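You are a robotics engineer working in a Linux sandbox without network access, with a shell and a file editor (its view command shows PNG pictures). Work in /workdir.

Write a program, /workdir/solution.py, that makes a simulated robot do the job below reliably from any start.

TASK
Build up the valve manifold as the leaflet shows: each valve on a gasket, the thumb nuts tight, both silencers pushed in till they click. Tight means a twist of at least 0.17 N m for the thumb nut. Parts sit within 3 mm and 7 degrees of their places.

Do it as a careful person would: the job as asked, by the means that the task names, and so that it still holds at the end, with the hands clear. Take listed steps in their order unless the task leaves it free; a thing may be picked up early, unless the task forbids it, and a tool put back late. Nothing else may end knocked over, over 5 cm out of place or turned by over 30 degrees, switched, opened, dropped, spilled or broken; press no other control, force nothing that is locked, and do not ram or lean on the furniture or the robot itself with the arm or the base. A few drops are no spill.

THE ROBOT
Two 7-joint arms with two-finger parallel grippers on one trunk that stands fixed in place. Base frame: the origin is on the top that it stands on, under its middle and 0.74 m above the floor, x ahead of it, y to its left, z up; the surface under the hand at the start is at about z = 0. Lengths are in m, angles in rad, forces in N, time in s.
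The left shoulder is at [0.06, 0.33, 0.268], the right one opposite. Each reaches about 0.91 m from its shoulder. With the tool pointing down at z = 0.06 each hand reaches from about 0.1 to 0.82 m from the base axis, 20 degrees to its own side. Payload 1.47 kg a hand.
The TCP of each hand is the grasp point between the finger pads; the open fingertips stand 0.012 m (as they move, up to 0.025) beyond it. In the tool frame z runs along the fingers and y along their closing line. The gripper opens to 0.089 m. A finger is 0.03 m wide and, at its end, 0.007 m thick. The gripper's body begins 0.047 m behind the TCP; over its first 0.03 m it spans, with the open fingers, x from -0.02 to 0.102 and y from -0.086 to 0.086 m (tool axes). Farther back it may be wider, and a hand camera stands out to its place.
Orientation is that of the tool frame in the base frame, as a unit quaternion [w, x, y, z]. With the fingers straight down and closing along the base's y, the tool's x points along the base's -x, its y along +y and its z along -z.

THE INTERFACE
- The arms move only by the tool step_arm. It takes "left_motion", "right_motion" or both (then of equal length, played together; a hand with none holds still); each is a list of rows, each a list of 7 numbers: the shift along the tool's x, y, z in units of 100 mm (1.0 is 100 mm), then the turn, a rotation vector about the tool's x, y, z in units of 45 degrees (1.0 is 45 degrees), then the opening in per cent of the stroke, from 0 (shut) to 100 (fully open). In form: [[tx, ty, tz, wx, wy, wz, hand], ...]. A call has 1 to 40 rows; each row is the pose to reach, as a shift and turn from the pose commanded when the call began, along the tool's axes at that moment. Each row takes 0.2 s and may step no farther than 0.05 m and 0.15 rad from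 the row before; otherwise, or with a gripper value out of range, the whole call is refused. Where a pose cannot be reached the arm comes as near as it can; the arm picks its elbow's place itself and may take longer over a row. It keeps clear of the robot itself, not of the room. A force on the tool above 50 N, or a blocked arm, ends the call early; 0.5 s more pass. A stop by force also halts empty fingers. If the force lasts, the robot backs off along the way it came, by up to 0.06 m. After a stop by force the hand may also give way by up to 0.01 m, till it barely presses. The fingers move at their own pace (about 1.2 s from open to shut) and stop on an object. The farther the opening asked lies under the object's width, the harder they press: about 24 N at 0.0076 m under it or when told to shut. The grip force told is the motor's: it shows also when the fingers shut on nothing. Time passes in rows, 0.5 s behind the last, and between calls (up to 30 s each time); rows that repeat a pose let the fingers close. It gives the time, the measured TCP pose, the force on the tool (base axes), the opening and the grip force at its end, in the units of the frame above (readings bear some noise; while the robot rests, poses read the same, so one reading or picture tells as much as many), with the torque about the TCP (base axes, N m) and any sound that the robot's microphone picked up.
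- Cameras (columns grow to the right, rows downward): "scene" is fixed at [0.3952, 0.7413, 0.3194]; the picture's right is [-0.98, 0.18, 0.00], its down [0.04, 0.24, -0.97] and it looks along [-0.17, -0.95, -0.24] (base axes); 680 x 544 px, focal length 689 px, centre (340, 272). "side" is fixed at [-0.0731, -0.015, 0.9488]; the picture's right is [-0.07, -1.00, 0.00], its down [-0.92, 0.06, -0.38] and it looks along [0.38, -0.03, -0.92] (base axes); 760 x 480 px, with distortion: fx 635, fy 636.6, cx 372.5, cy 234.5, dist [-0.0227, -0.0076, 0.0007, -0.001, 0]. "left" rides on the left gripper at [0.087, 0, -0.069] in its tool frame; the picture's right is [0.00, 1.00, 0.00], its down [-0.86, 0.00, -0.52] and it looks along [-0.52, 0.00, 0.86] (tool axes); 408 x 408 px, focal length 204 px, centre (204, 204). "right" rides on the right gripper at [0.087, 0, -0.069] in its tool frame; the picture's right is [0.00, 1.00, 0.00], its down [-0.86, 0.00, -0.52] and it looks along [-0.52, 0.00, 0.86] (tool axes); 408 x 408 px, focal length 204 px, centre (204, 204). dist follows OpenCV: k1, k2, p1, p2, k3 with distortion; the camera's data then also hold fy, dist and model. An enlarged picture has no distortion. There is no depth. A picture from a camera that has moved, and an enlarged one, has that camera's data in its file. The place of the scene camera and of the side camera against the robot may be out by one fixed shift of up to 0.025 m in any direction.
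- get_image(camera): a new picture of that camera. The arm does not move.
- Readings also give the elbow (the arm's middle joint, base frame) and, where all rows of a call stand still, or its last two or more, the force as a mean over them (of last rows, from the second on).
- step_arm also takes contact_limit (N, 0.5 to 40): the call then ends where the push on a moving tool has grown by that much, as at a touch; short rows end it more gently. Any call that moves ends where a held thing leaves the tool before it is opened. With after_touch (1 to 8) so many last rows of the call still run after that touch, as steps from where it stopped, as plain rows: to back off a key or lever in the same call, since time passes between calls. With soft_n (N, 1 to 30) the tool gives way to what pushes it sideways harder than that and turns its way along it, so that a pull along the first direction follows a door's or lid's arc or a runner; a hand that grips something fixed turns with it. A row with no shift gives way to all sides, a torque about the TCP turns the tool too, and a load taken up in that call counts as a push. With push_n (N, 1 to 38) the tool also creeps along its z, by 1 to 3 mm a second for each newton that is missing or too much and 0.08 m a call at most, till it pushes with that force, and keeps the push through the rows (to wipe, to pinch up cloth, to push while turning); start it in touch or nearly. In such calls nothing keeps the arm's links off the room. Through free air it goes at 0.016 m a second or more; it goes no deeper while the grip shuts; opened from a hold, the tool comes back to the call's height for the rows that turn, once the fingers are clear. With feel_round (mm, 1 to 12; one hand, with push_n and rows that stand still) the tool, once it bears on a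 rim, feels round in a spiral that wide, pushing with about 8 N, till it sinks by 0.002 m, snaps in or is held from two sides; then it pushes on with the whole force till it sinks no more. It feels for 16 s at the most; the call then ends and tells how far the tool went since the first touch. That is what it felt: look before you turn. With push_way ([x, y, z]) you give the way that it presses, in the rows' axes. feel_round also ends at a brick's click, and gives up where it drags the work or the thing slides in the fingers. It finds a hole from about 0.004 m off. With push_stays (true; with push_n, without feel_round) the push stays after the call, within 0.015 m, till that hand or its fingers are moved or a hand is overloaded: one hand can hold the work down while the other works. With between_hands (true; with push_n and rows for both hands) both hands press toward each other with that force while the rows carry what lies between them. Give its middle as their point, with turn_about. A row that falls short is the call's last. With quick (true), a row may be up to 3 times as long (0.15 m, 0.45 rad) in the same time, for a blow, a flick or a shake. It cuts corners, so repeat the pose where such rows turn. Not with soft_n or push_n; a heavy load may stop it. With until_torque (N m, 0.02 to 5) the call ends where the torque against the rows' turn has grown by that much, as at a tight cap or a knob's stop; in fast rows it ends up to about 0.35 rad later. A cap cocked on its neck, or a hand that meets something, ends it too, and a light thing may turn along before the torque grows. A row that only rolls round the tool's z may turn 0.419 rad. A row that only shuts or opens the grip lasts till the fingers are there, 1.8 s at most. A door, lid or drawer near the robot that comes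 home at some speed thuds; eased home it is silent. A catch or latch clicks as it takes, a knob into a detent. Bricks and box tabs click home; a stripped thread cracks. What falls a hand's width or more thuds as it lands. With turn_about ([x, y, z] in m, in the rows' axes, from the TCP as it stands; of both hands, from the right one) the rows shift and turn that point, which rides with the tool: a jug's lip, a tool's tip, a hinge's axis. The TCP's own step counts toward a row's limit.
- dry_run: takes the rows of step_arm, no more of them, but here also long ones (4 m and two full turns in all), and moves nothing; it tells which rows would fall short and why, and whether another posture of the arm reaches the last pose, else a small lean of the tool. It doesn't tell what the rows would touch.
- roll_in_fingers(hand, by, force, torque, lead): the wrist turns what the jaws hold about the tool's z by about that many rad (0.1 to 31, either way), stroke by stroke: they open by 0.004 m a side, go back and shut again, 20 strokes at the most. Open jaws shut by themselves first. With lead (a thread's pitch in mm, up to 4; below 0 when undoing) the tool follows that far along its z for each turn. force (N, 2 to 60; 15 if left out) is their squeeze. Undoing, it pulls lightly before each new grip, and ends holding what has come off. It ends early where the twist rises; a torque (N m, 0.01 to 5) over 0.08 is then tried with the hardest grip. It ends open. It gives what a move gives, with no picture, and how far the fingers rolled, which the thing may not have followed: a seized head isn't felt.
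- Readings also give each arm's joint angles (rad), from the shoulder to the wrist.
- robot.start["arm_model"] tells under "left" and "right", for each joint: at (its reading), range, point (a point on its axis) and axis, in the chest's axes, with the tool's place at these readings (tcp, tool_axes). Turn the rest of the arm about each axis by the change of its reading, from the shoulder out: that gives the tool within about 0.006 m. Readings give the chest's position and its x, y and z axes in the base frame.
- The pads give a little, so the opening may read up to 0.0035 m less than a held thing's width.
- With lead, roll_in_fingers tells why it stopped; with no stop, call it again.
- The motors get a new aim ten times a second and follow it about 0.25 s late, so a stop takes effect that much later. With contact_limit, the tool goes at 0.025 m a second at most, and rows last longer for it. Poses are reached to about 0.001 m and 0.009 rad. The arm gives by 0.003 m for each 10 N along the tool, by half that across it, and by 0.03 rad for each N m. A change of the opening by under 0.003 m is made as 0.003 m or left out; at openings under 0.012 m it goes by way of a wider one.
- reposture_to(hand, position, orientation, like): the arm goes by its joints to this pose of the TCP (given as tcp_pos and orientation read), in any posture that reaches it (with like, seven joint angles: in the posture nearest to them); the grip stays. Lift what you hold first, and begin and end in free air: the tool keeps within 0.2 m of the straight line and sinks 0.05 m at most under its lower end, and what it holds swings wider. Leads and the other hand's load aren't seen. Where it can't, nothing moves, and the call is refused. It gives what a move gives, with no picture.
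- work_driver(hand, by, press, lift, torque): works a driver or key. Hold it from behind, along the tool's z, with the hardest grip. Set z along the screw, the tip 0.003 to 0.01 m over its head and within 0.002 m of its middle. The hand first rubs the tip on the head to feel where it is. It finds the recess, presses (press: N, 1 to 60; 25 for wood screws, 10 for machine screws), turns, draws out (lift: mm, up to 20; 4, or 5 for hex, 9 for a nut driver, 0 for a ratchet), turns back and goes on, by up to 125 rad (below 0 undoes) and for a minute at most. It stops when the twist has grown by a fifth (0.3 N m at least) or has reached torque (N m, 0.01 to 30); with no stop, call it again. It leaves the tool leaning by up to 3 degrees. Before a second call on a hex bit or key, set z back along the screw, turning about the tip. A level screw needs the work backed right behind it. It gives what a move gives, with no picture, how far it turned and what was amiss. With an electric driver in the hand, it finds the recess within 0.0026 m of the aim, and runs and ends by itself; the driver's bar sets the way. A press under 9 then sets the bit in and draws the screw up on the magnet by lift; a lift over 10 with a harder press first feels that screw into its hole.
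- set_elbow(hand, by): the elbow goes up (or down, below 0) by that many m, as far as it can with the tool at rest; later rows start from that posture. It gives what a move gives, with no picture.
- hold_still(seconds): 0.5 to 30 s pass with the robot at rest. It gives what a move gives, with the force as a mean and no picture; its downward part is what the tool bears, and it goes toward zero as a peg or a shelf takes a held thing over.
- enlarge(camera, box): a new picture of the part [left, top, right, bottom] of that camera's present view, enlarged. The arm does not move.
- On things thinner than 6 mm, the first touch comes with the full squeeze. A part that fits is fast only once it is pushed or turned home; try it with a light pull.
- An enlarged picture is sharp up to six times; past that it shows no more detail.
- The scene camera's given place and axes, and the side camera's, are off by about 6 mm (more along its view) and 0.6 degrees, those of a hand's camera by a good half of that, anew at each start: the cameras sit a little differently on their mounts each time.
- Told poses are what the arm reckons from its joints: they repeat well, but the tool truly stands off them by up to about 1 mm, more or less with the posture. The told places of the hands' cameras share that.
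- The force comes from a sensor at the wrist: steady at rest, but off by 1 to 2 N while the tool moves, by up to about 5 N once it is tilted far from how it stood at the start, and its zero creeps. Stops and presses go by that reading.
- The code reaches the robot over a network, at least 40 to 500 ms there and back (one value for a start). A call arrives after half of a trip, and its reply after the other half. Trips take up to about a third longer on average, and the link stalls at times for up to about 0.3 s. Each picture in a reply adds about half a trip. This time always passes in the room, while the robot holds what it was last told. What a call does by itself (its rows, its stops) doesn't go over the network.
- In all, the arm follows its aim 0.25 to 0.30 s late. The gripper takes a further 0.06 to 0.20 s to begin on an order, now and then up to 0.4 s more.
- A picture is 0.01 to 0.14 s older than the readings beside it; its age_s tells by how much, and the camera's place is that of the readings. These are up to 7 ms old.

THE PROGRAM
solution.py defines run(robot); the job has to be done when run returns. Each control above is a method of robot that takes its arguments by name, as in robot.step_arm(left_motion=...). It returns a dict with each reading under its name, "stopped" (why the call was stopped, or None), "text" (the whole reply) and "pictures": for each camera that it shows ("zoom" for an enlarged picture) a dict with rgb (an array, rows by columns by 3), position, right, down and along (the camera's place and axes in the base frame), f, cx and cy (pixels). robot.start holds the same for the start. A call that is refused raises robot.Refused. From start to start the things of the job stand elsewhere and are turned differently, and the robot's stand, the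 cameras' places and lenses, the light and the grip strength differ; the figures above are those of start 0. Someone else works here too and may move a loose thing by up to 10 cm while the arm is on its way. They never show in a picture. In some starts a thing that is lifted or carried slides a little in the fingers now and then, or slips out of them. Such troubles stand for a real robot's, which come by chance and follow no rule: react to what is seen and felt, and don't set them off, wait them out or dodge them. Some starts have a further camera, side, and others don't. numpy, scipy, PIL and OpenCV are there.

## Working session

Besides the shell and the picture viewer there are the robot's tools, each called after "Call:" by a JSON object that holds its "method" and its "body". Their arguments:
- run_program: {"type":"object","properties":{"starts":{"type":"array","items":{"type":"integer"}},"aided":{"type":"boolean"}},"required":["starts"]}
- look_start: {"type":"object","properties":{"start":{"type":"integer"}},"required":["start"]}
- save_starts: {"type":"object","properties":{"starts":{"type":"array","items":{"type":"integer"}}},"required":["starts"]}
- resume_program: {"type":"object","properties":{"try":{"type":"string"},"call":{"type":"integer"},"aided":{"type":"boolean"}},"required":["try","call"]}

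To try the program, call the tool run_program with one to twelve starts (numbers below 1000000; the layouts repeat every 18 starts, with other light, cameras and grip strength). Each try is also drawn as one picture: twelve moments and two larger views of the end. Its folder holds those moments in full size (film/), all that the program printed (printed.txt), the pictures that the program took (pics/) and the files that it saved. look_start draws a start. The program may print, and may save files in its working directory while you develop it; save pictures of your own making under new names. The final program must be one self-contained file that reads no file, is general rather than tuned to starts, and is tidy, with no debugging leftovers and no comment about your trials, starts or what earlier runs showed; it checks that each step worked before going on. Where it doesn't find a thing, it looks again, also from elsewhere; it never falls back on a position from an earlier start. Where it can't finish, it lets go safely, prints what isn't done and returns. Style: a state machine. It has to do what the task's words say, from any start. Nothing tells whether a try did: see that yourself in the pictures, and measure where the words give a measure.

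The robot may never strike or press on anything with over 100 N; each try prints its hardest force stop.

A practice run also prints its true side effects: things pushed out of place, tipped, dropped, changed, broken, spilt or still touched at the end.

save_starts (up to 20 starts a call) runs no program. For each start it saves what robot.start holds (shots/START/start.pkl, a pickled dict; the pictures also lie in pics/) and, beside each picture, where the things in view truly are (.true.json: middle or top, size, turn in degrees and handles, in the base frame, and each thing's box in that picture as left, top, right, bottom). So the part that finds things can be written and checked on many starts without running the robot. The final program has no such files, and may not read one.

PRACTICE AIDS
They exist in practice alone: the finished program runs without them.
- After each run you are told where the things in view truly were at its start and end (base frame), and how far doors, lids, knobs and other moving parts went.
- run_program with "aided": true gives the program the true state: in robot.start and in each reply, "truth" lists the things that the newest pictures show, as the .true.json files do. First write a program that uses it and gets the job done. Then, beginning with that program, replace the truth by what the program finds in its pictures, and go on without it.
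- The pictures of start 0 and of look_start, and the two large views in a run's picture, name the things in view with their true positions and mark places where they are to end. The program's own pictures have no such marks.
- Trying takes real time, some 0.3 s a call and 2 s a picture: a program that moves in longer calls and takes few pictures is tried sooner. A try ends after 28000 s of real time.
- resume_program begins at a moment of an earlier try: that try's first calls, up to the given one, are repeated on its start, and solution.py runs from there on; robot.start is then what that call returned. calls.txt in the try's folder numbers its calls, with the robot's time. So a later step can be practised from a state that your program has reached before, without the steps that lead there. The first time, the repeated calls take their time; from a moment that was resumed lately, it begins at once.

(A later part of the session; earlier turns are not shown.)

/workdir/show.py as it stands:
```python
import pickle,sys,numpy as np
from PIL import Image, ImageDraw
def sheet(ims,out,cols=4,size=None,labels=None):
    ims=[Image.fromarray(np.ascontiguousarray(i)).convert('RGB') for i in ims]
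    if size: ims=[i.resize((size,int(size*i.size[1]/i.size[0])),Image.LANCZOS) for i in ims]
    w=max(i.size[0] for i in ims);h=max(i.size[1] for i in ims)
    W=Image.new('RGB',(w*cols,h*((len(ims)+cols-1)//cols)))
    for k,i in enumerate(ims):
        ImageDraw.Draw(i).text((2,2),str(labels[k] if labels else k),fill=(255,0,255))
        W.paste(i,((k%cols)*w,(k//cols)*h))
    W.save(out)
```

View /workdir/v/a.png

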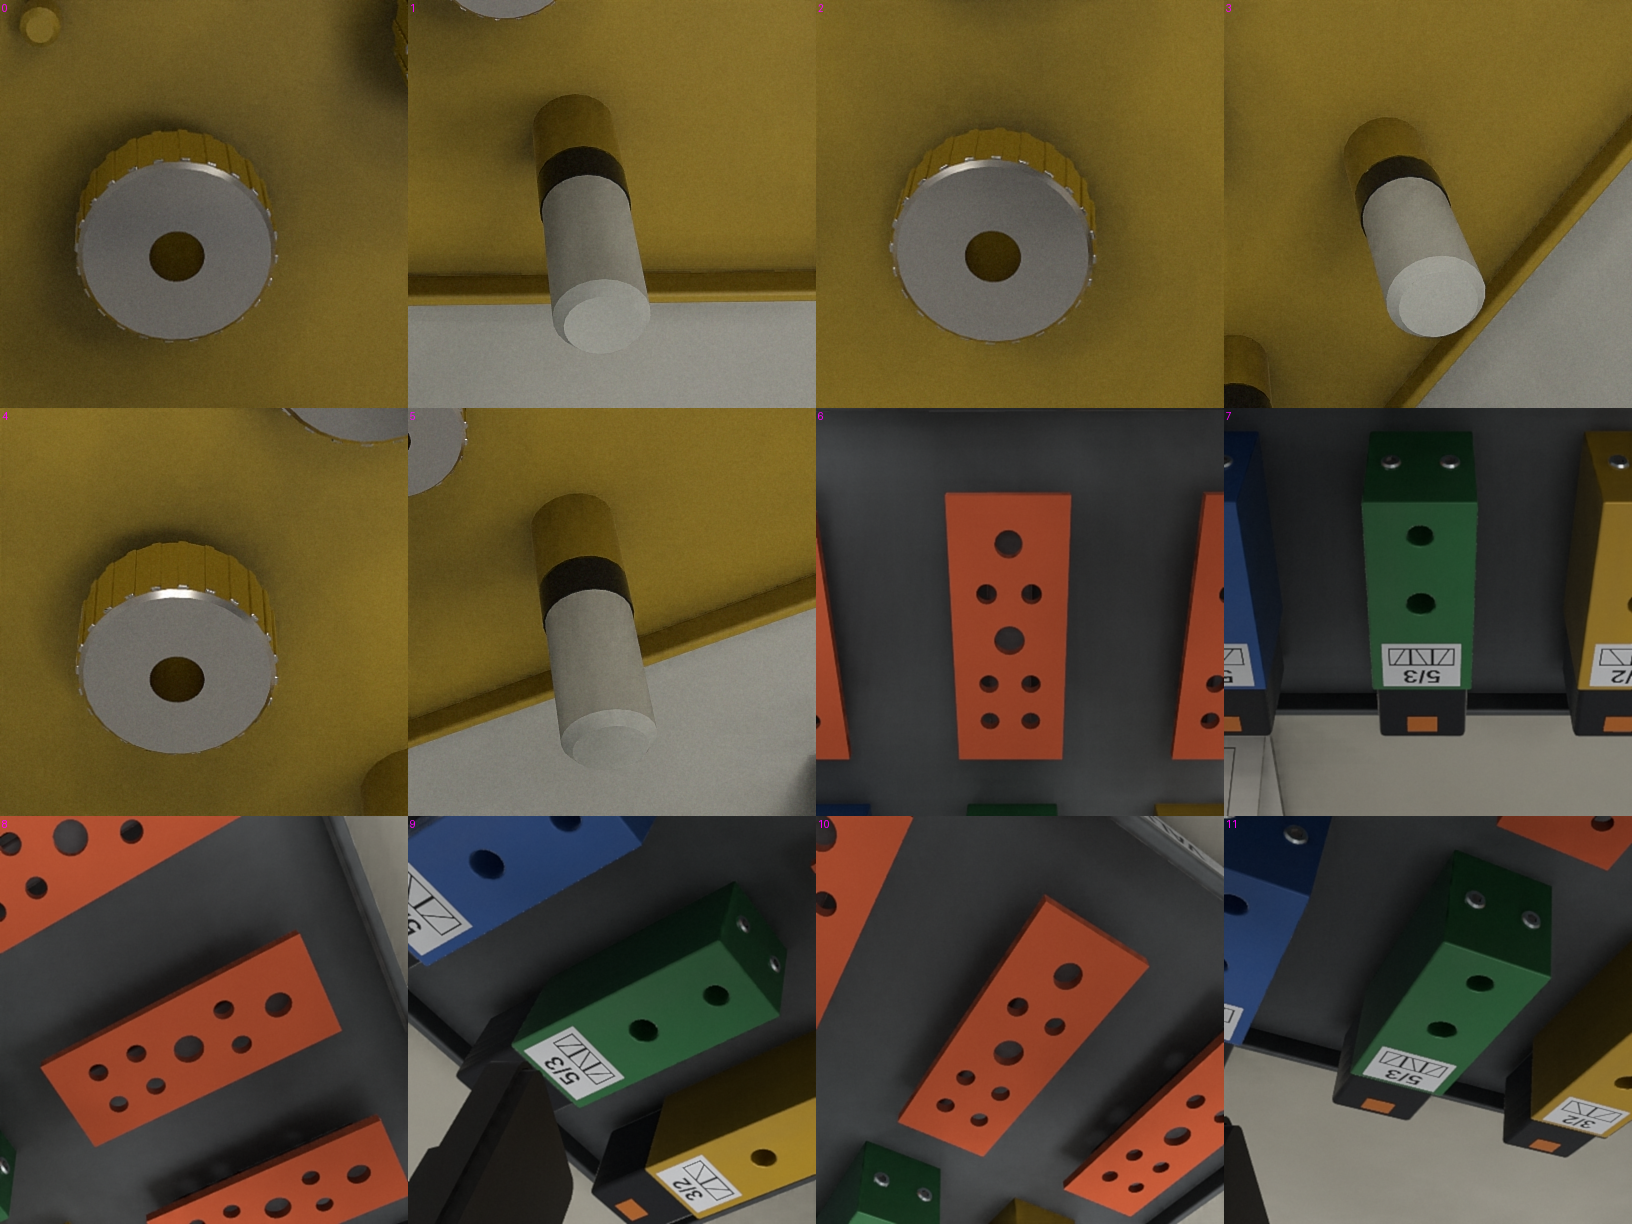

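View /workdir/v/b.png

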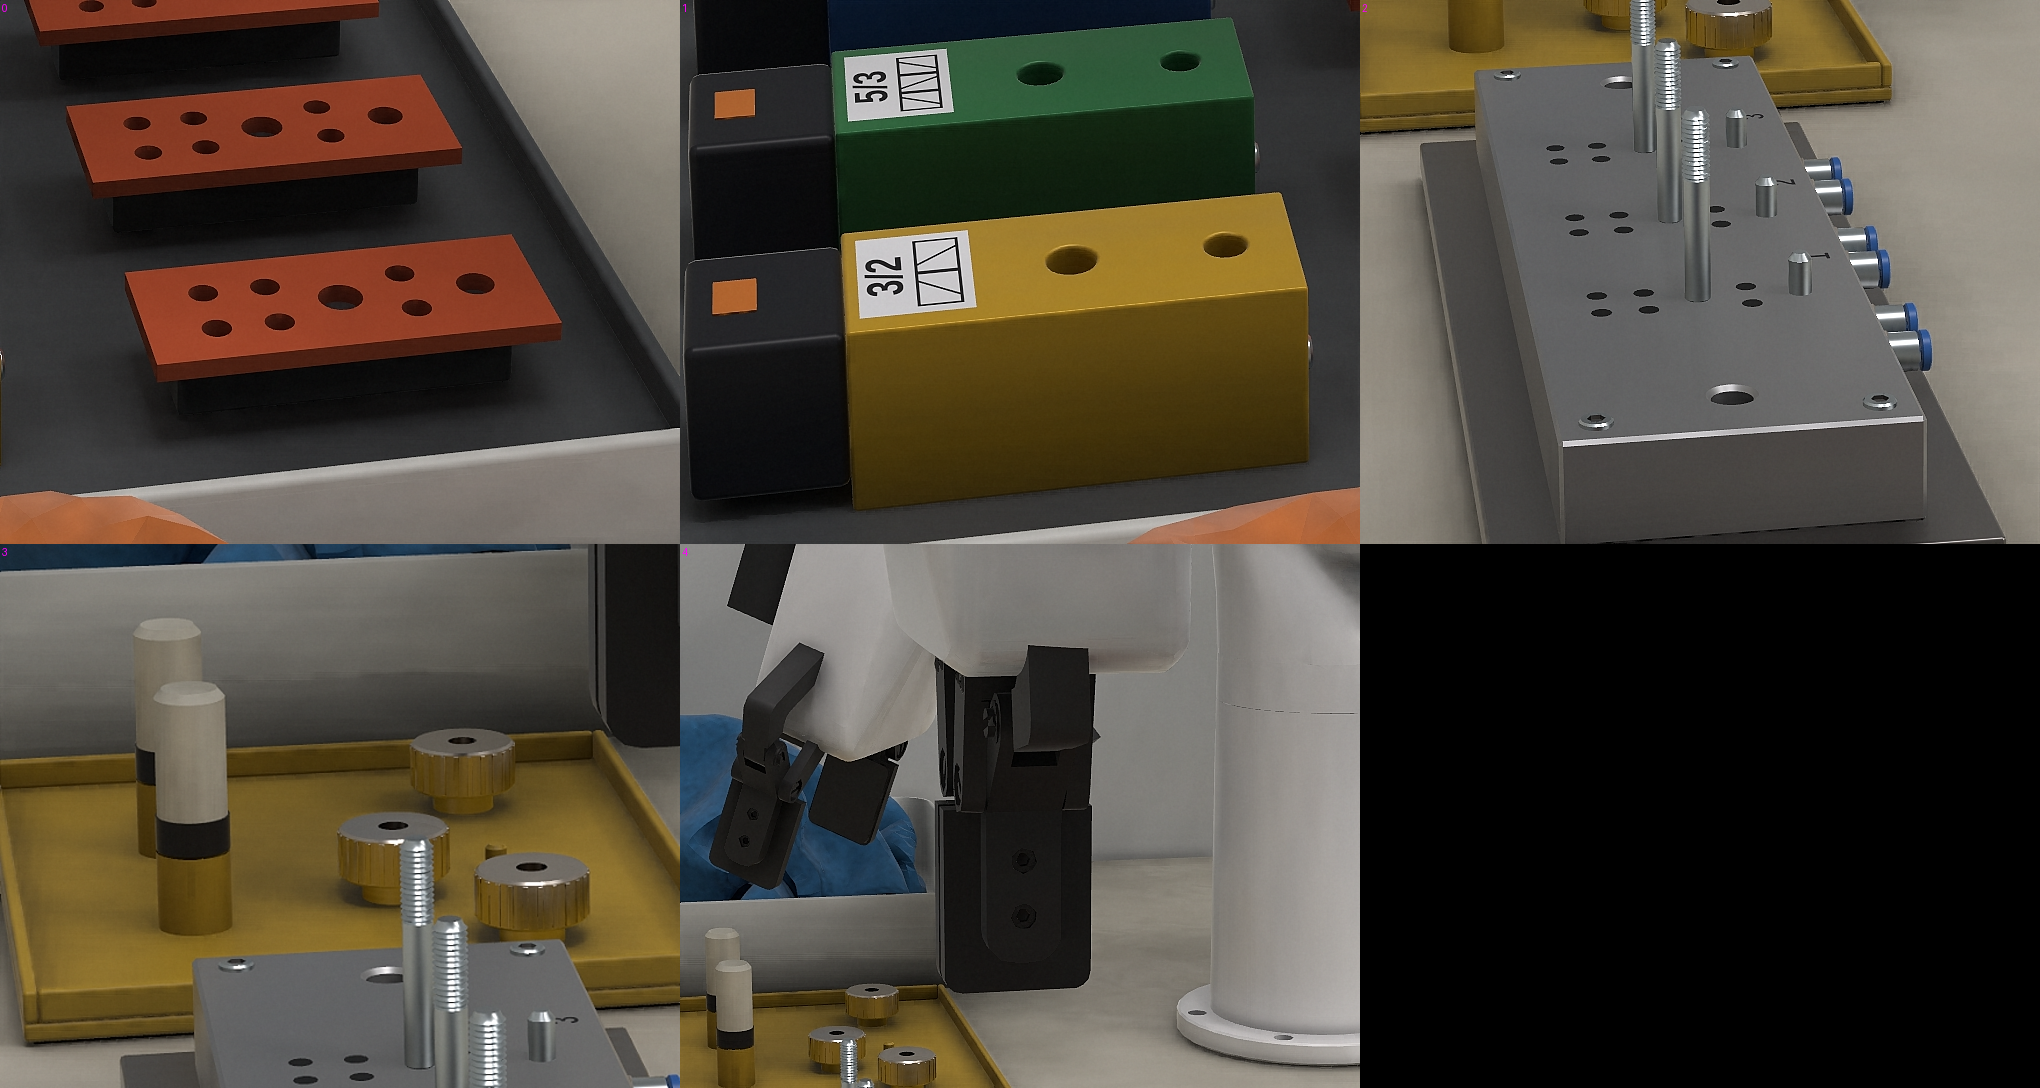

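View /workdir/v/c.png

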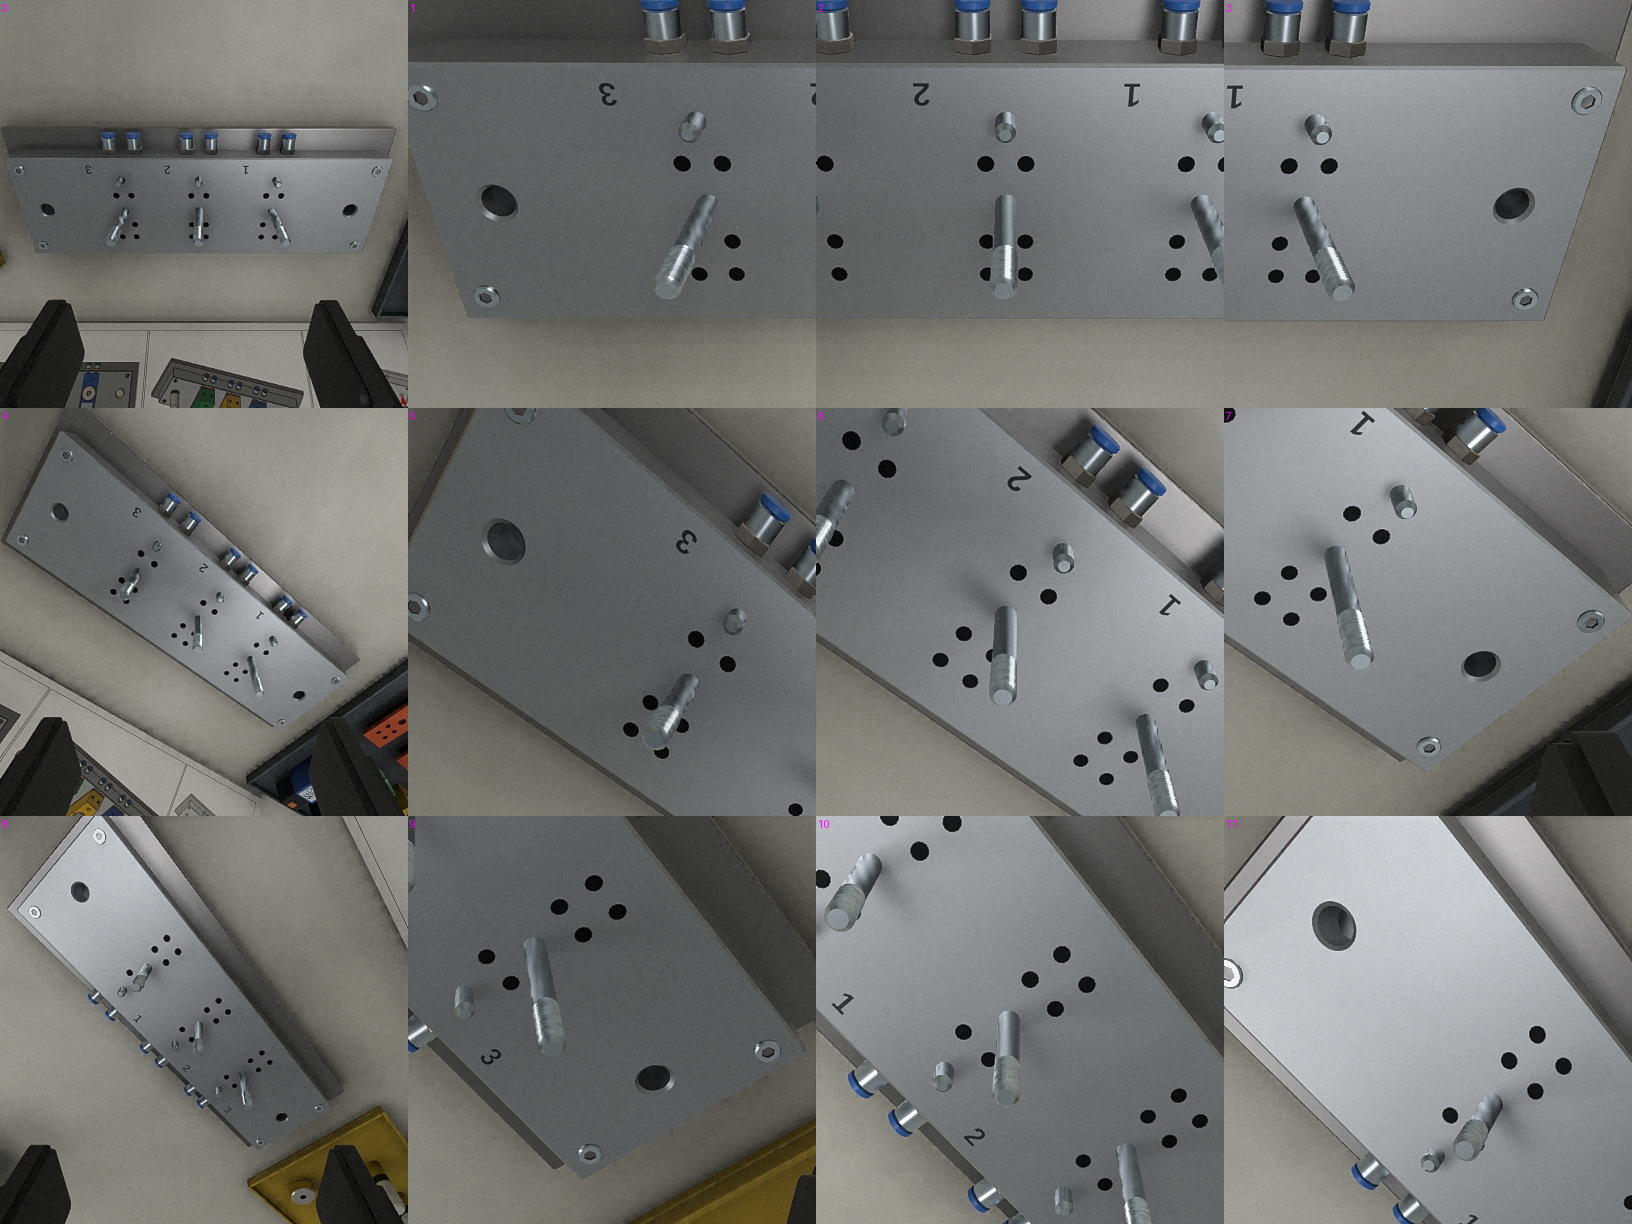

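```bash
cd /workdir; cat > geo.py <<'EOF'
import numpy as np, cv2
def camR(p): return np.stack([p['right'],p['down'],p['along']],1)
def proj(p,P):
    d=(np.asarray(P)-p['position'])@camR(p)
    return np.stack([p['cx']+p['f']*d[...,0]/d[...,2],p['cy']+p['f']*d[...,1]/d[...,2]],-1)
def back(p,uv,z):
    uv=np.asarray(uv,float)
    r=np.stack([(uv[...,0]-p['cx'])/p['f'],(uv[...,1]-p['cy'])/p['f'],np.ones(uv.shape[:-1])],-1)@camR(p).T
    return p['position']+r*((z-p['position'][2])/r[...,2])[...,None]
def rect(p,c,hx,hy,z,res):
    xs=c[0]+np.arange(-hx,hx,res)[::-1]; ys=c[1]+np.arange(-hy,hy,res)[::-1]
    X,Y=np.meshgrid(xs,ys,indexing='ij')
    uv=proj(p,np.stack([X,Y,np.full_like(X,z)],-1)).astype(np.float32)-0.5
    return cv2.remap(p['rgb'],uv[...,0],uv[...,1],cv2.INTER_LINEAR),xs,ys
EOF
python3 - <<'EOF'
from show import *; from geo import *
L=pickle.load(open('runs/004_start0/log.pkl','rb'))
np.set_printoptions(precision=1,suppress=True)
def blobs(p,z,c,hx,hy,f):
    im,xs,ys=rect(p,c,hx,hy,z,1e-4)
    m=f(im.astype(float)).astype(np.uint8)
    n,lab,s,ce=cv2.connectedComponentsWithStats(m)
    for i in range(1,n):
        if s[i,4]>500: print('  ',np.array([xs[0]-ce[i,1]*1e-4-c[0],ys[0]-ce[i,0]*1e-4-c[1]])*1e3,'d',round(2*np.sqrt(s[i,4]/np.pi)*.1,2),s[i,2:4]*.1)
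for k in (1,2,3,10):
    print(k); blobs(L[k]['zoom'],0.03,[0.303,-0.04],.04,.125,lambda i:(i.max(2)<45)&(i.max(2)>0))
print('gas'); 
for k in (46,48,50):
    blobs(L[k]['zoom'],0.02,[0.268,0.222],.036,.018,lambda i:(i[...,0]-i[...,2]>45))
    blobs(L[k]['zoom'],0.02,[0.268,0.222],.036,.018,lambda i:(i[...,0]-i[...,2]<45))
print('val')
for k in (47,49):
    blobs(L[k]['zoom'],0.033,[0.367,0.222],.05,.018,lambda i:(i[...,1]>45)&(i[...,1]>i[...,0]+20))
    blobs(L[k]['zoom'],0.033,[0.367,0.222],.05,.018,lambda i:(i[...,1]<45))
    blobs(L[k]['zoom'],0.033,[0.367,0.222],.05,.018,lambda i:(i[...,0]>110))
print('nut')
for k in (40,42,44):
    blobs(L[k]['zoom'],0.021,[0.287,-0.29],.02,.02,lambda i:(i[...,2]>70))
    blobs(L[k]['zoom'],0.021,[0.287,-0.29],.02,.02,lambda i:(i[...,2]<70))
EOF
```

```text
1
   [ 25.6 -49.6] d 4.17 [4.2 4.3]
   [ 25.6 -59.7] d 4.2 [4.3 4.3]
   [ 15.5 -49.5] d 4.18 [4.4 4.3]
   [   3.5 -108.6] d 8.49 [8.7 8.8]
   [ -6.8 -49.5] d 4.19 [4.2 4.3]
   [ -6.8 -59.6] d 4.2 [4.3 4.3]
   [-24.8 -75.1] d 3.0 [3.6 5.4]
2
   [  0.1 -51.1] d 5.02 [10.7 48.8]
   [26.1 51.5] d 3.91 [4.  4.1]
   [26.  41.5] d 4.07 [4.1 4. ]
   [25.9  1.1] d 4.05 [4.  4.2]
   [25.8 -9.7] d 3.42 [2.9 4.2]
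   [ 25.7 -49.6] d 4.17 [4.3 4.3]
   [15.9 41.6] d 4.06 [4.1 4.1]
   [15.7  1.1] d 4.14 [4.1 4.2]
   [15.7 -9.3] d 3.96 [3.6 4.3]
   [ 15.6 -49.6] d 4.21 [4.3 4.3]
   [-6.4 41.7] d 4.05 [4.1 4.1]
   [-6.6  1.2] d 4.11 [4.2 4.2]
   [-6.6 -9. ] d 4.15 [4.2 4.2]
   [-24.6 -24.1] d 2.81 [3.5 5.2]
   [-37.8  46.5] d 2.56 [3.6 8.2]
3
   [26.  51.5] d 3.93 [4. 4.]
   [25.9 41.5] d 4.08 [4.2 4.1]
   [15.8 41.6] d 4.08 [4.2 4.1]
   [  4.2 100.7] d 8.11 [8.6 8.6]
   [-6.4 51.8] d 4.04 [4.1 4.1]
   [-6.4 41.6] d 4.07 [4.2 4.1]
   [-38.3  46.7] d 3.58 [4.2 5.1]
10
   [17.3 77.4] d 3.17 [29.7 50.9]
   [27.8 55.2] d 4.0 [4.  4.1]
   [27.8 45.1] d 3.97 [4.1 4. ]
   [27.6  4.6] d 4.02 [4.2 4.1]
   [27.6 -5.5] d 4.05 [4.1 4.1]
   [ -0.5 -58. ] d 2.61 [16.7 39.2]
   [17.7 55.2] d 3.97 [4.  4.1]
   [17.6 45.1] d 3.95 [3.9 4. ]
   [17.5 -5.5] d 4.06 [4.1 4.1]
   [ 17.3 -45.4] d 3.54 [3.2 4.2]
   [-4.6 55.3] d 3.95 [4. 4.]
   [-4.6 45.2] d 3.93 [3.9 4. ]
   [-4.7  4.7] d 4.03 [4.1 4.1]
   [-4.8 -5.4] d 4.09 [4.1 4.2]
   [ -4.9 -45.9] d 4.2 [4.2 4.3]
   [ -4.9 -56. ] d 4.23 [4.3 4.2]
   [-22.9 -20.4] d 2.85 [3.5 5.3]
   [-36.4  31. ] d 6.94 [9.9 8.4]
   [-36.5  -1.3] d 6.07 [5.3 8.2]
   [-36.2 -15.4] d 3.77 [3.  7.8]
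gas
   [ 5.1 -2.6] d 43.21 [25.9 61.6]
   [-8.3  4. ] d 35.73 [36. 72.]
   [26.7  2.4] d 3.79 [4.  3.7]
   [26.6 -7.4] d 3.71 [3.9 3.6]
   [16.8  2.3] d 3.76 [4.1 3.6]
   [16.8 -7.4] d 3.62 [4.  3.5]
   [ 6.  -2.6] d 6.2 [6.5 6. ]
   [-4.6  2.3] d 3.96 [4.1 3.8]
   [-4.6 -7.5] d 3.94 [4.1 3.8]
   [-15.4  -2.6] d 5.38 [5.6 5.2]
   [5.1 3.9] d 44.11 [26.9 61.6]
   [-9.1 -6.9] d 34.69 [36. 72.]
   [26.4  9. ] d 3.8 [3.8 3.9]
   [26.4 -0.8] d 3.7 [3.7 3.8]
   [16.5  8.9] d 3.69 [3.7 3.8]
   [16.6 -0.9] d 3.58 [3.5 3.8]
   [5.8 4. ] d 6.08 [5.9 6.3]
   [-5.   8.9] d 3.78 [3.8 4. ]
   [-5. -1.] d 3.61 [3.5 3.9]
   [-15.7   4. ] d 5.21 [5.1 5.4]
   [5.8 2. ] d 43.65 [27.2 60.1]
   [-9.9 -3.4] d 35.29 [36. 72.]
   [29.4  7.1] d 3.5 [3.7 3.4]
   [29.3 -2.8] d 3.33 [3.7 3.1]
   [19.5  7.1] d 3.65 [3.7 3.7]
   [19.3 -2.8] d 3.44 [3.9 3.4]
   [8.4 2.1] d 6.06 [6.3 5.9]
   [-2.5  7.1] d 3.86 [3.9 3.9]
   [-2.6 -2.9] d 3.69 [3.9 3.4]
   [-13.6   2. ] d 5.2 [5.4 5.1]
val
   [-12.6  -2.3] d 38.67 [25.4 62.7]
   [32.5 -3.9] d 22.87 [27.  23.8]
   [26.8 13.9] d 11.07 [ 8.6 12.6]
   [-28.7   2.3] d 33.65 [36.  68.9]
   [-6.8 -2.4] d 6.94 [6.9 7. ]
   [-28.3  -2.4] d 6.03 [6.  5.9]
   [44.4  1.4] d 20.51 [36.  14.8]
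   [38.5 -2.3] d 7.5 [7.7 5.8]
   [16.5 -2.3] d 15.05 [19.7 15.8]
   [12.5  4.3] d 3.72 [3.2 5.3]
   [11.5  1.9] d 3.78 [3.2 5.3]
   [11.5 -1.2] d 3.75 [3.2 5.3]
   [12.6 -3.6] d 3.72 [3.2 5.3]
   [12.6 -6.7] d 3.7 [3.2 5.3]
   [11.5 -9. ] d 3.71 [3.3 5.3]
   [-12.4   4.2] d 39.24 [25.8 62.8]
   [ 2.6 -3.9] d 46.54 [ 36. 100.]
   [-7.   4.2] d 6.88 [7.1 6.9]
   [-28.5   4.2] d 6.05 [6.2 6.1]
   [-49.2  16.3] d 2.85 [4.3 2.6]
   [ 45.9 -10.1] d 13.21 [19.   9.4]
   [14.9  4.6] d 18.79 [19.9 16.1]
nut
   [ 2.2 -4. ] d 22.26 [23.  23.9]
   [-0.9  1.4] d 38.61 [40. 40.]
   [ 2.8 -3.9] d 6.77 [6.8 6.8]
   [-2.1 -3.7] d 22.37 [23.9 23.7]
   [0.7 1.3] d 38.56 [40. 40.]
   [-1.8 -4.2] d 6.74 [6.7 6.7]
   [ 0.9 -4.8] d 22.81 [24.1 24.2]
   [-0.4  1.8] d 38.33 [40. 40.]
   [ 1.5 -5.2] d 6.75 [6.7 6.8]
```

```bash
cd /workdir; cat > ba.py <<'EOF'
from show import *; from geo import *
from scipy.optimize import least_squares
from scipy.spatial.transform import Rotation as Rot
np.set_printoptions(precision=2,suppress=True,linewidth=150)
L=pickle.load(open('runs/004_start0/log.pkl','rb'))
D=np.array([[x,y+s,0] for s in(-50,0,50) for x in(-11,11,21) for y in(-5,5)])*1e-3
def dots(p):
    g=cv2.GaussianBlur(p['rgb'].mean(2).astype(np.float32),(0,0),0.7)
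    bg=cv2.medianBlur(g.astype(np.uint8),61).astype(np.float32)
    m=(g<0.55*bg).astype(np.uint8)
    cs,_=cv2.findContours(m,cv2.RETR_EXTERNAL,cv2.CHAIN_APPROX_NONE)
    out=[]
    for c in cs:
        if len(c)<20: continue
        P=back(p,c[:,0]+0.5,0.032)[:,:2]
        A=np.c_[2*P,np.ones(len(P))]; s=np.linalg.lstsq(A,(P**2).sum(1),rcond=None)[0]; r=np.sqrt(s[2]+s[:2]@s[:2])
        e=np.std(np.linalg.norm(P-s[:2],axis=1))
        if 0.0016<r<0.0024 and e<0.00013: out.append(proj(p,[s[0],s[1],0.032]))
    return np.array(out).reshape(-1,2)
obs=[]
for k in range(40):
    if k%4==0: continue
    p=L[k]['zoom']; uv=dots(p); P=back(p,uv,0.032)[:,:2]; M=D[:,:2]+[0.303,-0.04]
    best=max(((np.linalg.norm((P+(m-q))[:,None]-M,axis=2).min(1)<0.0015).sum()-np.linalg.norm(m-q)*50,tuple(m-q)) for m in M for q in P if np.linalg.norm(m-q)<0.009)
    d=np.linalg.norm((P+best[1])[:,None]-M,axis=2)
    for i in range(len(P)):
        if d[i].min()<0.0015: obs.append((k,uv[i],d[i].argmin()))
print(len(obs))
def cam(p,x):
    R=camR(p)@Rot.from_rotvec(x[3:6]).as_matrix()
    return dict(p,position=p['position']+camR(p)@x[:3],right=R[:,0],down=R[:,1],along=R[:,2])
def res(x,free):
    W=Rot.from_rotvec([x[10],x[11],x[9]]).apply(D+(x[12:].reshape(-1,3)*[1,1,0] if free else 0))+x[6:9]
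    r=[]
    cs={k:cam(L[k]['zoom'],x) for k in range(40)}
    for k,uv,j in obs:
        r.append((back(cs[k],uv,W[j,2])-W[j])[:2]*1e3)
    r=np.array(r).ravel()
    return np.r_[r,x[12:]*30] if free else r
for free in(0,1):
    x0=np.r_[np.zeros(6),0.303,-0.04,0.032,0,0,0,np.zeros(54*free)]
    s=least_squares(res,x0,args=(free,),x_scale=1e-3)
    print('cam t',s.x[:3]*1e3,'r',np.degrees(s.x[3:6]),'M',s.x[6:9]*1e3,np.degrees(s.x[9:12]),'rms',np.std(s.fun))
    r=s.fun[:2*len(obs)].reshape(-1,2); ks=np.array([o[0]//4 for o in obs])
    for v in range(10): print(v,r[ks==v].mean(0),r[ks==v].std(0),(ks==v).sum())
    if free: print((s.x[12:].reshape(-1,3)*1e3)[:,:2].T)
    else: X=s.x
pickle.dump(X,open('cal0.pkl','wb'))
ims=[]
for k in(1,3,10,22,34,38):
    p=cam(L[k]['zoom'],X); im=cv2.resize(p['rgb'],None,fx=2,fy=2,interpolation=cv2.INTER_CUBIC)
    def circ(c,r):
        a=np.linspace(0,6.283,24); P=Rot.from_rotvec([X[10],X[11],X[9]]).apply(np.array(c)*1e-3+np.c_[r*np.cos(a),r*np.sin(a),0*a]*1e-3)+X[6:9]
        for u in proj(p,P)*2: cv2.circle(im,(int(u[0]),int(u[1])),0,(255,0,0),-1)
    for s in(-50,0,50):
        circ([0,s,0],3);circ([0,s,43],2);circ([-22,s,0],2.5);circ([-22,s,8],1.5)
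    for s in(-1,1):
        circ([0,s*103,0],4);circ([0,s*103,0],5)
        for t in(-1,1): circ([t*29,s*115,0],3.5)
    ims.append(im)
sheet(ims,'v/a.png',3,size=680)
EOF
python3 ba.py
```

```text
231
cam t [ 3.27 -1.9  -3.05] r [-0.08  0.27 -0.34] M [303.56 -39.8   34.06] [ 0.22  0.1  -0.01] rms 0.11095393855175882
0 [-0.02 -0.01] [0.04 0.05] 21
1 [ 0.12 -0.04] [0.02 0.05] 25
2 [0.08 0.09] [0.05 0.03] 24
3 [-0.19 -0.  ] [0.02 0.07] 27
4 [-0.2  -0.05] [0.03 0.07] 24
5 [-0.1   0.09] [0.03 0.02] 27
6 [ 0.18 -0.01] [0.04 0.06] 23
7 [-0.03 -0.03] [0.02 0.05] 21
8 [0.13 0.04] [0.05 0.02] 21
9 [ 0.1  -0.12] [0.05 0.05] 18
cam t [ 3.28 -1.71 -1.86] r [-0.01  0.27 -0.37] M [303.51 -39.8   34.16] [0.25 0.08 0.07] rms 0.09949256249858779
0 [-0.01 -0.01] [0.05 0.05] 21
1 [ 0.08 -0.04] [0.03 0.07] 25
2 [0.09 0.09] [0.05 0.04] 24
3 [-0.16  0.02] [0.03 0.07] 27
4 [-0.18 -0.05] [0.04 0.07] 24
5 [-0.08  0.09] [0.04 0.03] 27
6 [ 0.17 -0.03] [0.04 0.05] 23
7 [ 0.   -0.04] [0.04 0.08] 21
8 [0.16 0.04] [0.06 0.02] 21
9 [-0.   -0.11] [0.05 0.04] 18
[[ 0.12  0.1  -0.02 -0.05 -0.08 -0.11  0.09  0.1   0.03 -0.04 -0.06 -0.06  0.08  0.08 -0.01 -0.03 -0.07 -0.07]
 [ 0.34  0.27  0.34  0.26  0.33  0.27  0.04 -0.02  0.04 -0.04  0.04 -0.02 -0.28 -0.35 -0.28 -0.33 -0.27 -0.34]]
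```

View /workdir/v/a.png

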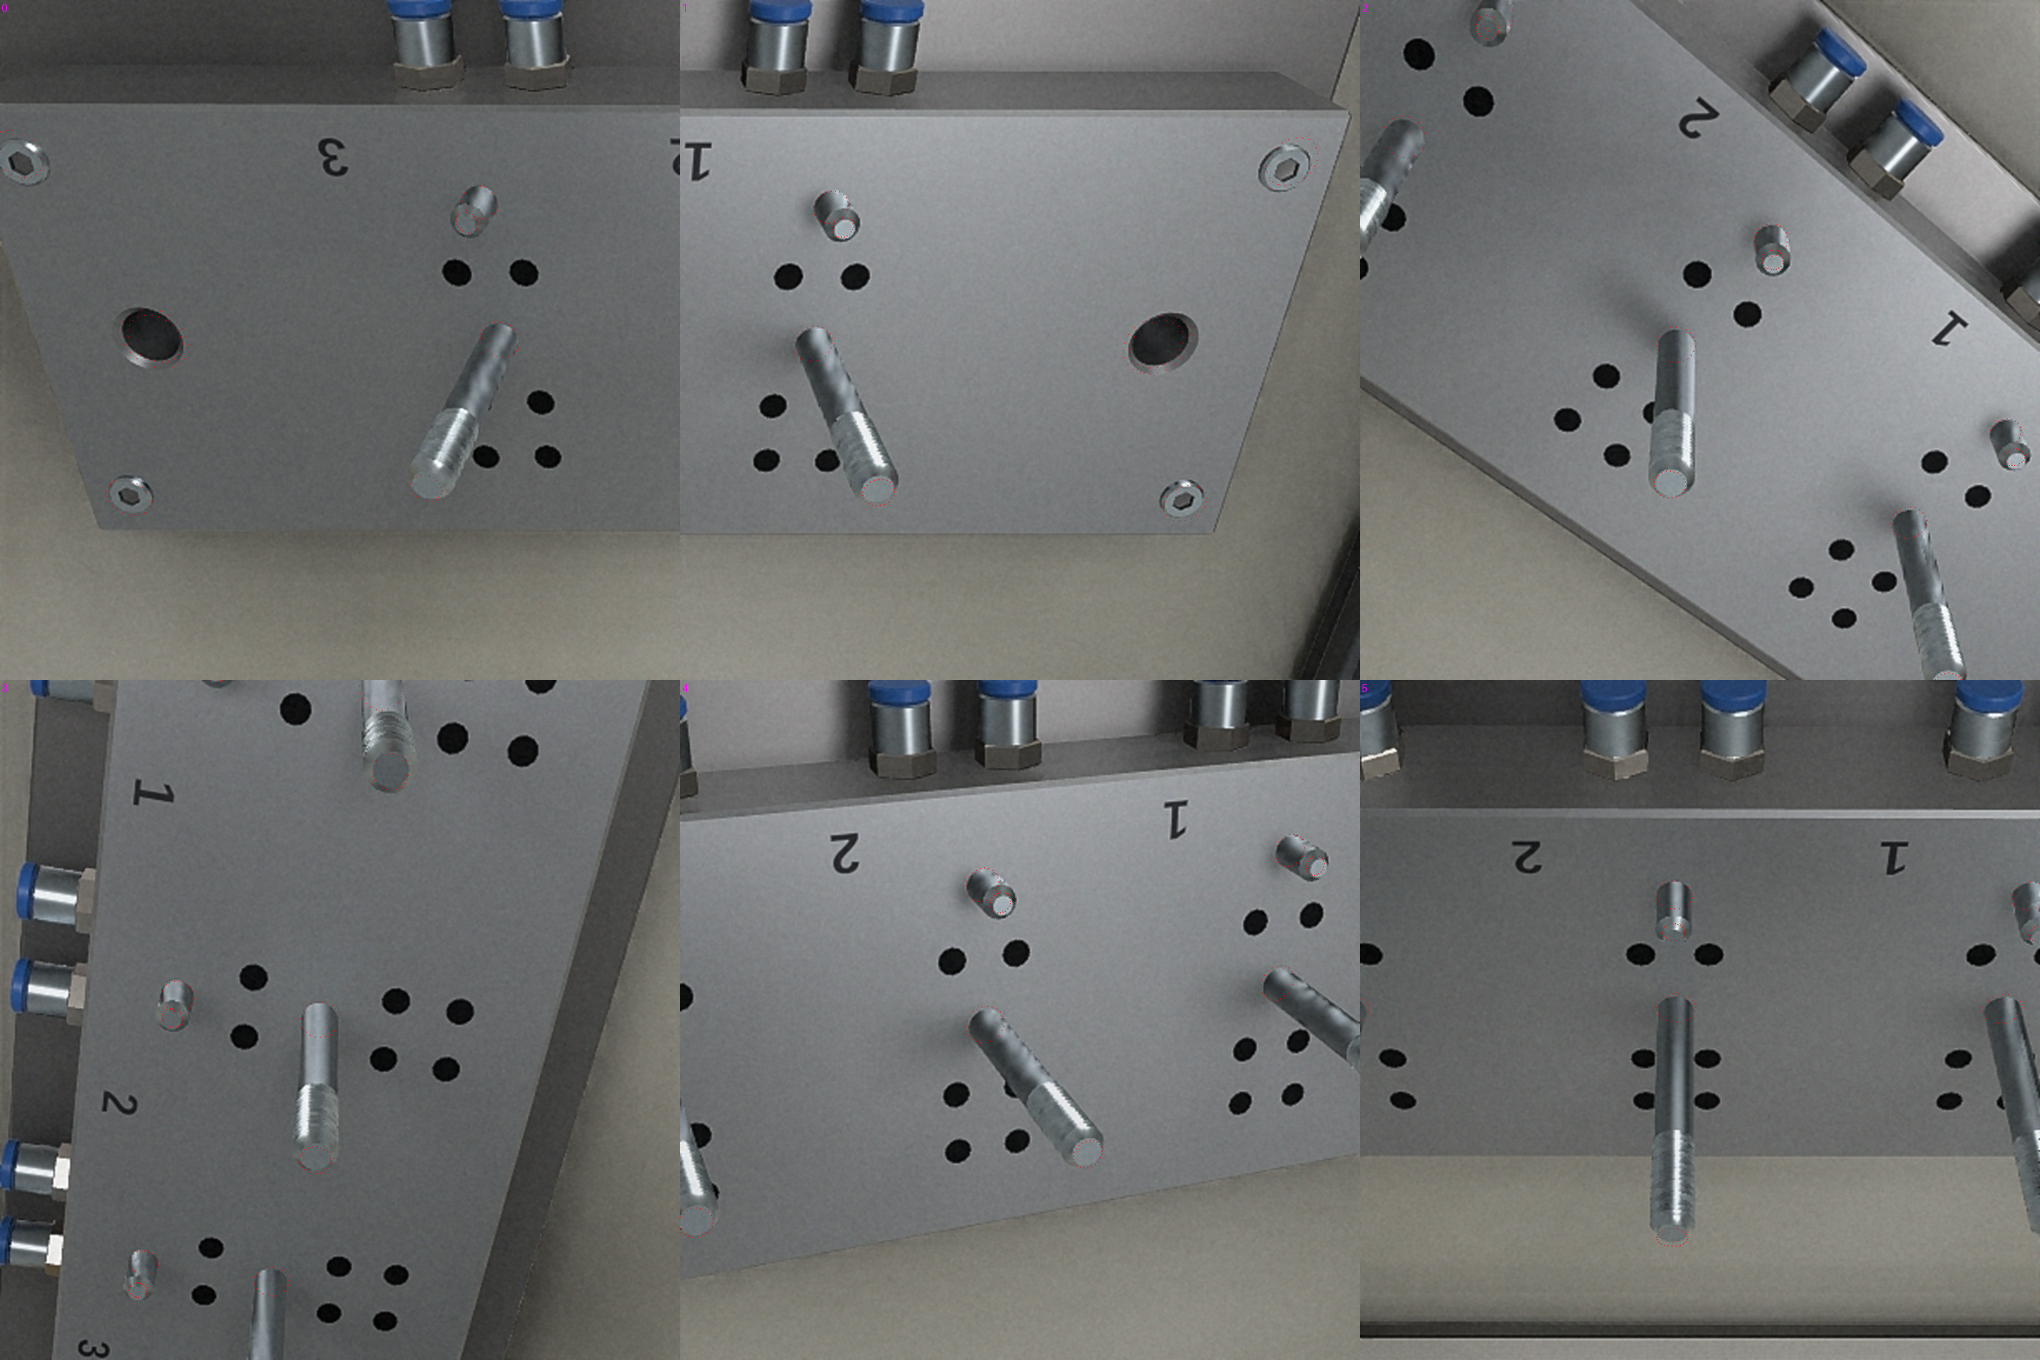

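```bash
cd /workdir; cat > solution.py <<'EOF'
import numpy as np, pickle, os, sys, time
from scipy.spatial.transform import Rotation as Rot
np.set_printoptions(precision=2,suppress=True,linewidth=150)
def Rq(q): return Rot.from_quat([q[1],q[2],q[3],q[0]])
def run(robot):
    st=dict(robot.start); t0=time.time()
    def goto(hand,p,R,grip=100,hold=0,step=0.04,**kw):
        p0=np.array(st[hand+'_tcp_pos']);R0=Rq(st[hand+'_orientation'])
        d=R0.inv().apply(np.array(p)-p0); w=(R0.inv()*R).as_rotvec()
        n=int(max(np.linalg.norm(d)/step,np.linalg.norm(w)/0.13))+1
        rows=[list(d*10*(i+1)/n)+list(w/(np.pi/4)*(i+1)/n)+[grip] for i in range(n)]
        rows+=[rows[-1]]*hold
        r=robot.step_arm(**{hand+'_motion':rows},**kw); st.update(r)
        print('t',st['time_s'],'err',(np.array(st[hand+'_tcp_pos'])-p)*1e3,(Rq(st[hand+'_orientation'])*R.inv()).as_rotvec()*1e3,'F',st[hand+'_wrist_force'],st[hand+'_grip_width'],r['stopped'])
        return r
    D=Rq([0,0,1,0])
    for h,P in(('left',[[0.3,0.2,0.15],[0.3,-0.04,0.13]]),):
        for p in P:
            for i in range(4): goto(h,p,D)
            for i in range(2): goto(h,np.array(p)+[0.0003,0,0],D)
            for i in range(2): goto(h,np.array(p)+[0.0003,0,-0.02],D,hold=3)
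            for i in range(5): goto(h,np.array(p)+[0.0003,0,-0.02-0.003*i],D)
    h='left'
    for g in(0,30,50,100):
        p=np.array([0.32,0.0,0.07]) if g<100 else np.array([0.303,0.015,0.07])
        goto(h,p+[0,0,.04],D,g,hold=6)
        if g==30 or g==50: p=np.array([0.303,0.01,0.07]); goto(h,p+[0,0,.04],D,g)
        if g==0: p=np.array([0.303,0.035,0.07]); goto(h,p+[0,0,.04],D,g)
        goto(h,p,D,g)
        r=goto(h,p-[0,0,0.03],D,g,step=0.001,contact_limit=3); print(st[h+'_tcp_pos'])
        r=robot.hold_still(seconds=0.5); st.update(r); print(st[h+'_tcp_pos'],r['left_mean force'])
        goto(h,p+[0,0,.04],D,g)
    print(r['text']); print(time.time()-t0)
EOF
```

```text
(no output)
```

Call:
{"method": "run_program", "body": {"starts": [0], "aided": true}}

```text
start 0: the program ran to its end; ended at 62 s after 49 calls; force stops 0; side effects: none; picture: runs/005_start0/film.png
truly, at the start (base frame, m): valve gasket middle [0.268, 0.276, 0.019], turned -90.0 degrees; solenoid valve middle [0.367, 0.168, 0.019], turned -90.0 degrees; valve gasket middle [0.268, 0.222, 0.019], turned -90.0 degrees; solenoid valve middle [0.367, 0.276, 0.019], turned -90.0 degrees; valve gasket middle [0.268, 0.168, 0.019], turned -90.0 degrees; solenoid valve middle [0.367, 0.222, 0.019], turned -90.0 degrees; thumb nut middle [0.261, -0.252, 0.013], turned 91.0 degrees; thumb nut middle [0.287, -0.29, 0.013], turned -3.0 degrees; thumb nut middle [0.263, -0.36, 0.013], turned 91.0 degrees; silencer middle [0.331, -0.275, 0.033], turned 91.0 degrees; silencer middle [0.332, -0.335, 0.033], turned 91.0 degrees; leaflet middle [0.538, -0.04, 0.133], turned -90.0 degrees; valve manifold middle [0.303, -0.04, 0.038], turned -90.0 degrees; grey valve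 tray middle [0.323, 0.222, 0.009], turned -90.0 degrees; yellow parts tray middle [0.297, -0.306, 0.011], turned -89.0 degrees
truly, at the end (base frame, m): valve gasket middle [0.268, 0.276, 0.019], turned -90.0 degrees; solenoid valve middle [0.367, 0.168, 0.019], turned -90.0 degrees; valve gasket middle [0.268, 0.222, 0.019], turned -90.0 degrees; solenoid valve middle [0.367, 0.276, 0.019], turned -90.0 degrees; valve gasket middle [0.268, 0.168, 0.019], turned -90.0 degrees; solenoid valve middle [0.367, 0.222, 0.019], turned -90.0 degrees; thumb nut middle [0.261, -0.252, 0.013], turned 91.0 degrees; thumb nut middle [0.287, -0.29, 0.013], turned -3.0 degrees; thumb nut middle [0.263, -0.36, 0.013], turned 91.0 degrees; silencer middle [0.331, -0.275, 0.033], turned 91.0 degrees; silencer middle [0.332, -0.335, 0.033], turned 91.0 degrees; valve manifold middle [0.303, -0.04, 0.038], turned -90.0 degrees; grey valve tray middle [0.323, 0.222, 0.009], turned -90.0 degrees; leaflet middle [0.538, -0.04, 0.133], turned -90.0 degrees; yellow parts tray middle [0.297, -0.306, 0.011], turned -89.0 degrees
  0. -4.] F [0.1, 0.5, 0.3] 0.0269 None
t 39.3 err [-0.6 -0.1  0.5] [-4. -2. -4.] F [0.0, 0.2, -0.1] 0.0269 None
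t 40.3 err [ 0.   0.3 -0.3] [8. 2. 6.] F [0.0, 0.1, 0.1] 0.0269 None
t 43.7 err [ 0.7  0.  17.8] [8. 0. 6.] F [-0.3, 0.4, 0.5] 0.0269 stopped in row 14 (left hand): the force on the tool changed by as much as was asked; the commanded pose now lies on the row's line, as far along as the tool got
[0.3037, 0.01, 0.0578]
[0.3037, 0.0099, 0.0578] [-0.1, 0.35, 0.37]
t 45.8 err [0.1 1.4 0.3] [-4.  0. -4.] F [0.1, 0.2, 0.1] 0.0269 None
t 47.8 err [ 0.2 -0.2 -0.6] [-4.  2. -4.] F [-0.3, 0.1, -0.1] 0.0448 None
t 48.6 err [-0.1 -0.1  0.8] [-4.  0.  4.] F [0.0, 0.1, 0.1] 0.0448 None
t 49.6 err [-0.6  0.  -0.5] [ 4. -2.  6.] F [-0.1, 0.1, -0.1] 0.0448 None
t 53.5 err [-0.6 -0.1 16.6] [ 6.  0. -4.] F [-0.3, 0.9, 0.8] 0.0448 stopped in row 17 (left hand): the force on the tool changed by as much as was asked; the commanded pose now lies on the row's line, as far along as the tool got
[0.3024, 0.0099, 0.0566]
[0.3024, 0.0098, 0.0567] [-0.15, 0.67, 0.66]
t 55.5 err [0.2 0.8 0.1] [-2.  2. -4.] F [0.2, 0.3, -0.1] 0.0448 None
t 57.5 err [0.1 0.  0.1] [-2.  2.  8.] F [0.0, 0.2, -0.1] 0.0889 None
t 58.5 err [ 1.5 -4.4  7. ] [-18.  -8.  -8.] F [-3.6, -0.5, 12.9] 0.0899 None
t 59.8 err [ 1.5 -4.4 36.8] [-32.  -8. -10.] F [-0.3, 1.8, 1.8] 0.0892 stopped in row 4 (left hand): the force on the tool changed by as much as was asked; the commanded pose now lies on the row's line, as far along as the tool got
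[0.3045, 0.0106, 0.0768]
[0.3045, 0.0105, 0.0769] [-0.35, 1.83, 1.63]
t 61.6 err [-0.5 -0.5  0.2] [ 2. -2.  2.] F [-0.1, 0.1, 0.3] 0.0889 None
time_s: 60.8
left_tcp_pos: [0.3045, 0.0105, 0.0769]
left_orientation: [0.004, 0.005, 1.0, -0.014]
left_wrist_force: [-0.5, 1.8, 1.4]
left_mean force: [-0.35, 1.83, 1.63]
left_ft_torque: [-0.13, -0.02, -0.01]
left_grip_width: 0.0892
left_grasp_force: 0.0
left_joint angles: [0.867, 0.03, 0.045, 2.508, 0.017, 0.578, -2.251]
left_elbow: [0.0981, 0.2818, 0.559]
right_tcp_pos: [0.3773, -0.2692, 0.3663]
right_orientation: [0.001, 0.001, 1.0, 0.0]
right_wrist_force: [-0.2, 0.0, -0.2]
right_mean force: [-0.23, 0.05, -0.08]
right_ft_torque: [-0.01, -0.02, -0.01]
right_grip_width: 0.0889
right_grasp_force: 0.0
right_joint angles: [1.286, -0.771, -0.684, 2.094, -0.461, 1.679, -2.436]
right_elbow: [0.0428, -0.5068, 0.5071]
chest position: [-0.0, -0.0001, 0.2681]
chest axes: [[1.0, 0.0, 0.0], [0.0, 1.0, 0.0], [0.0, 0.0, 1.0]]
25.04059910774231
```

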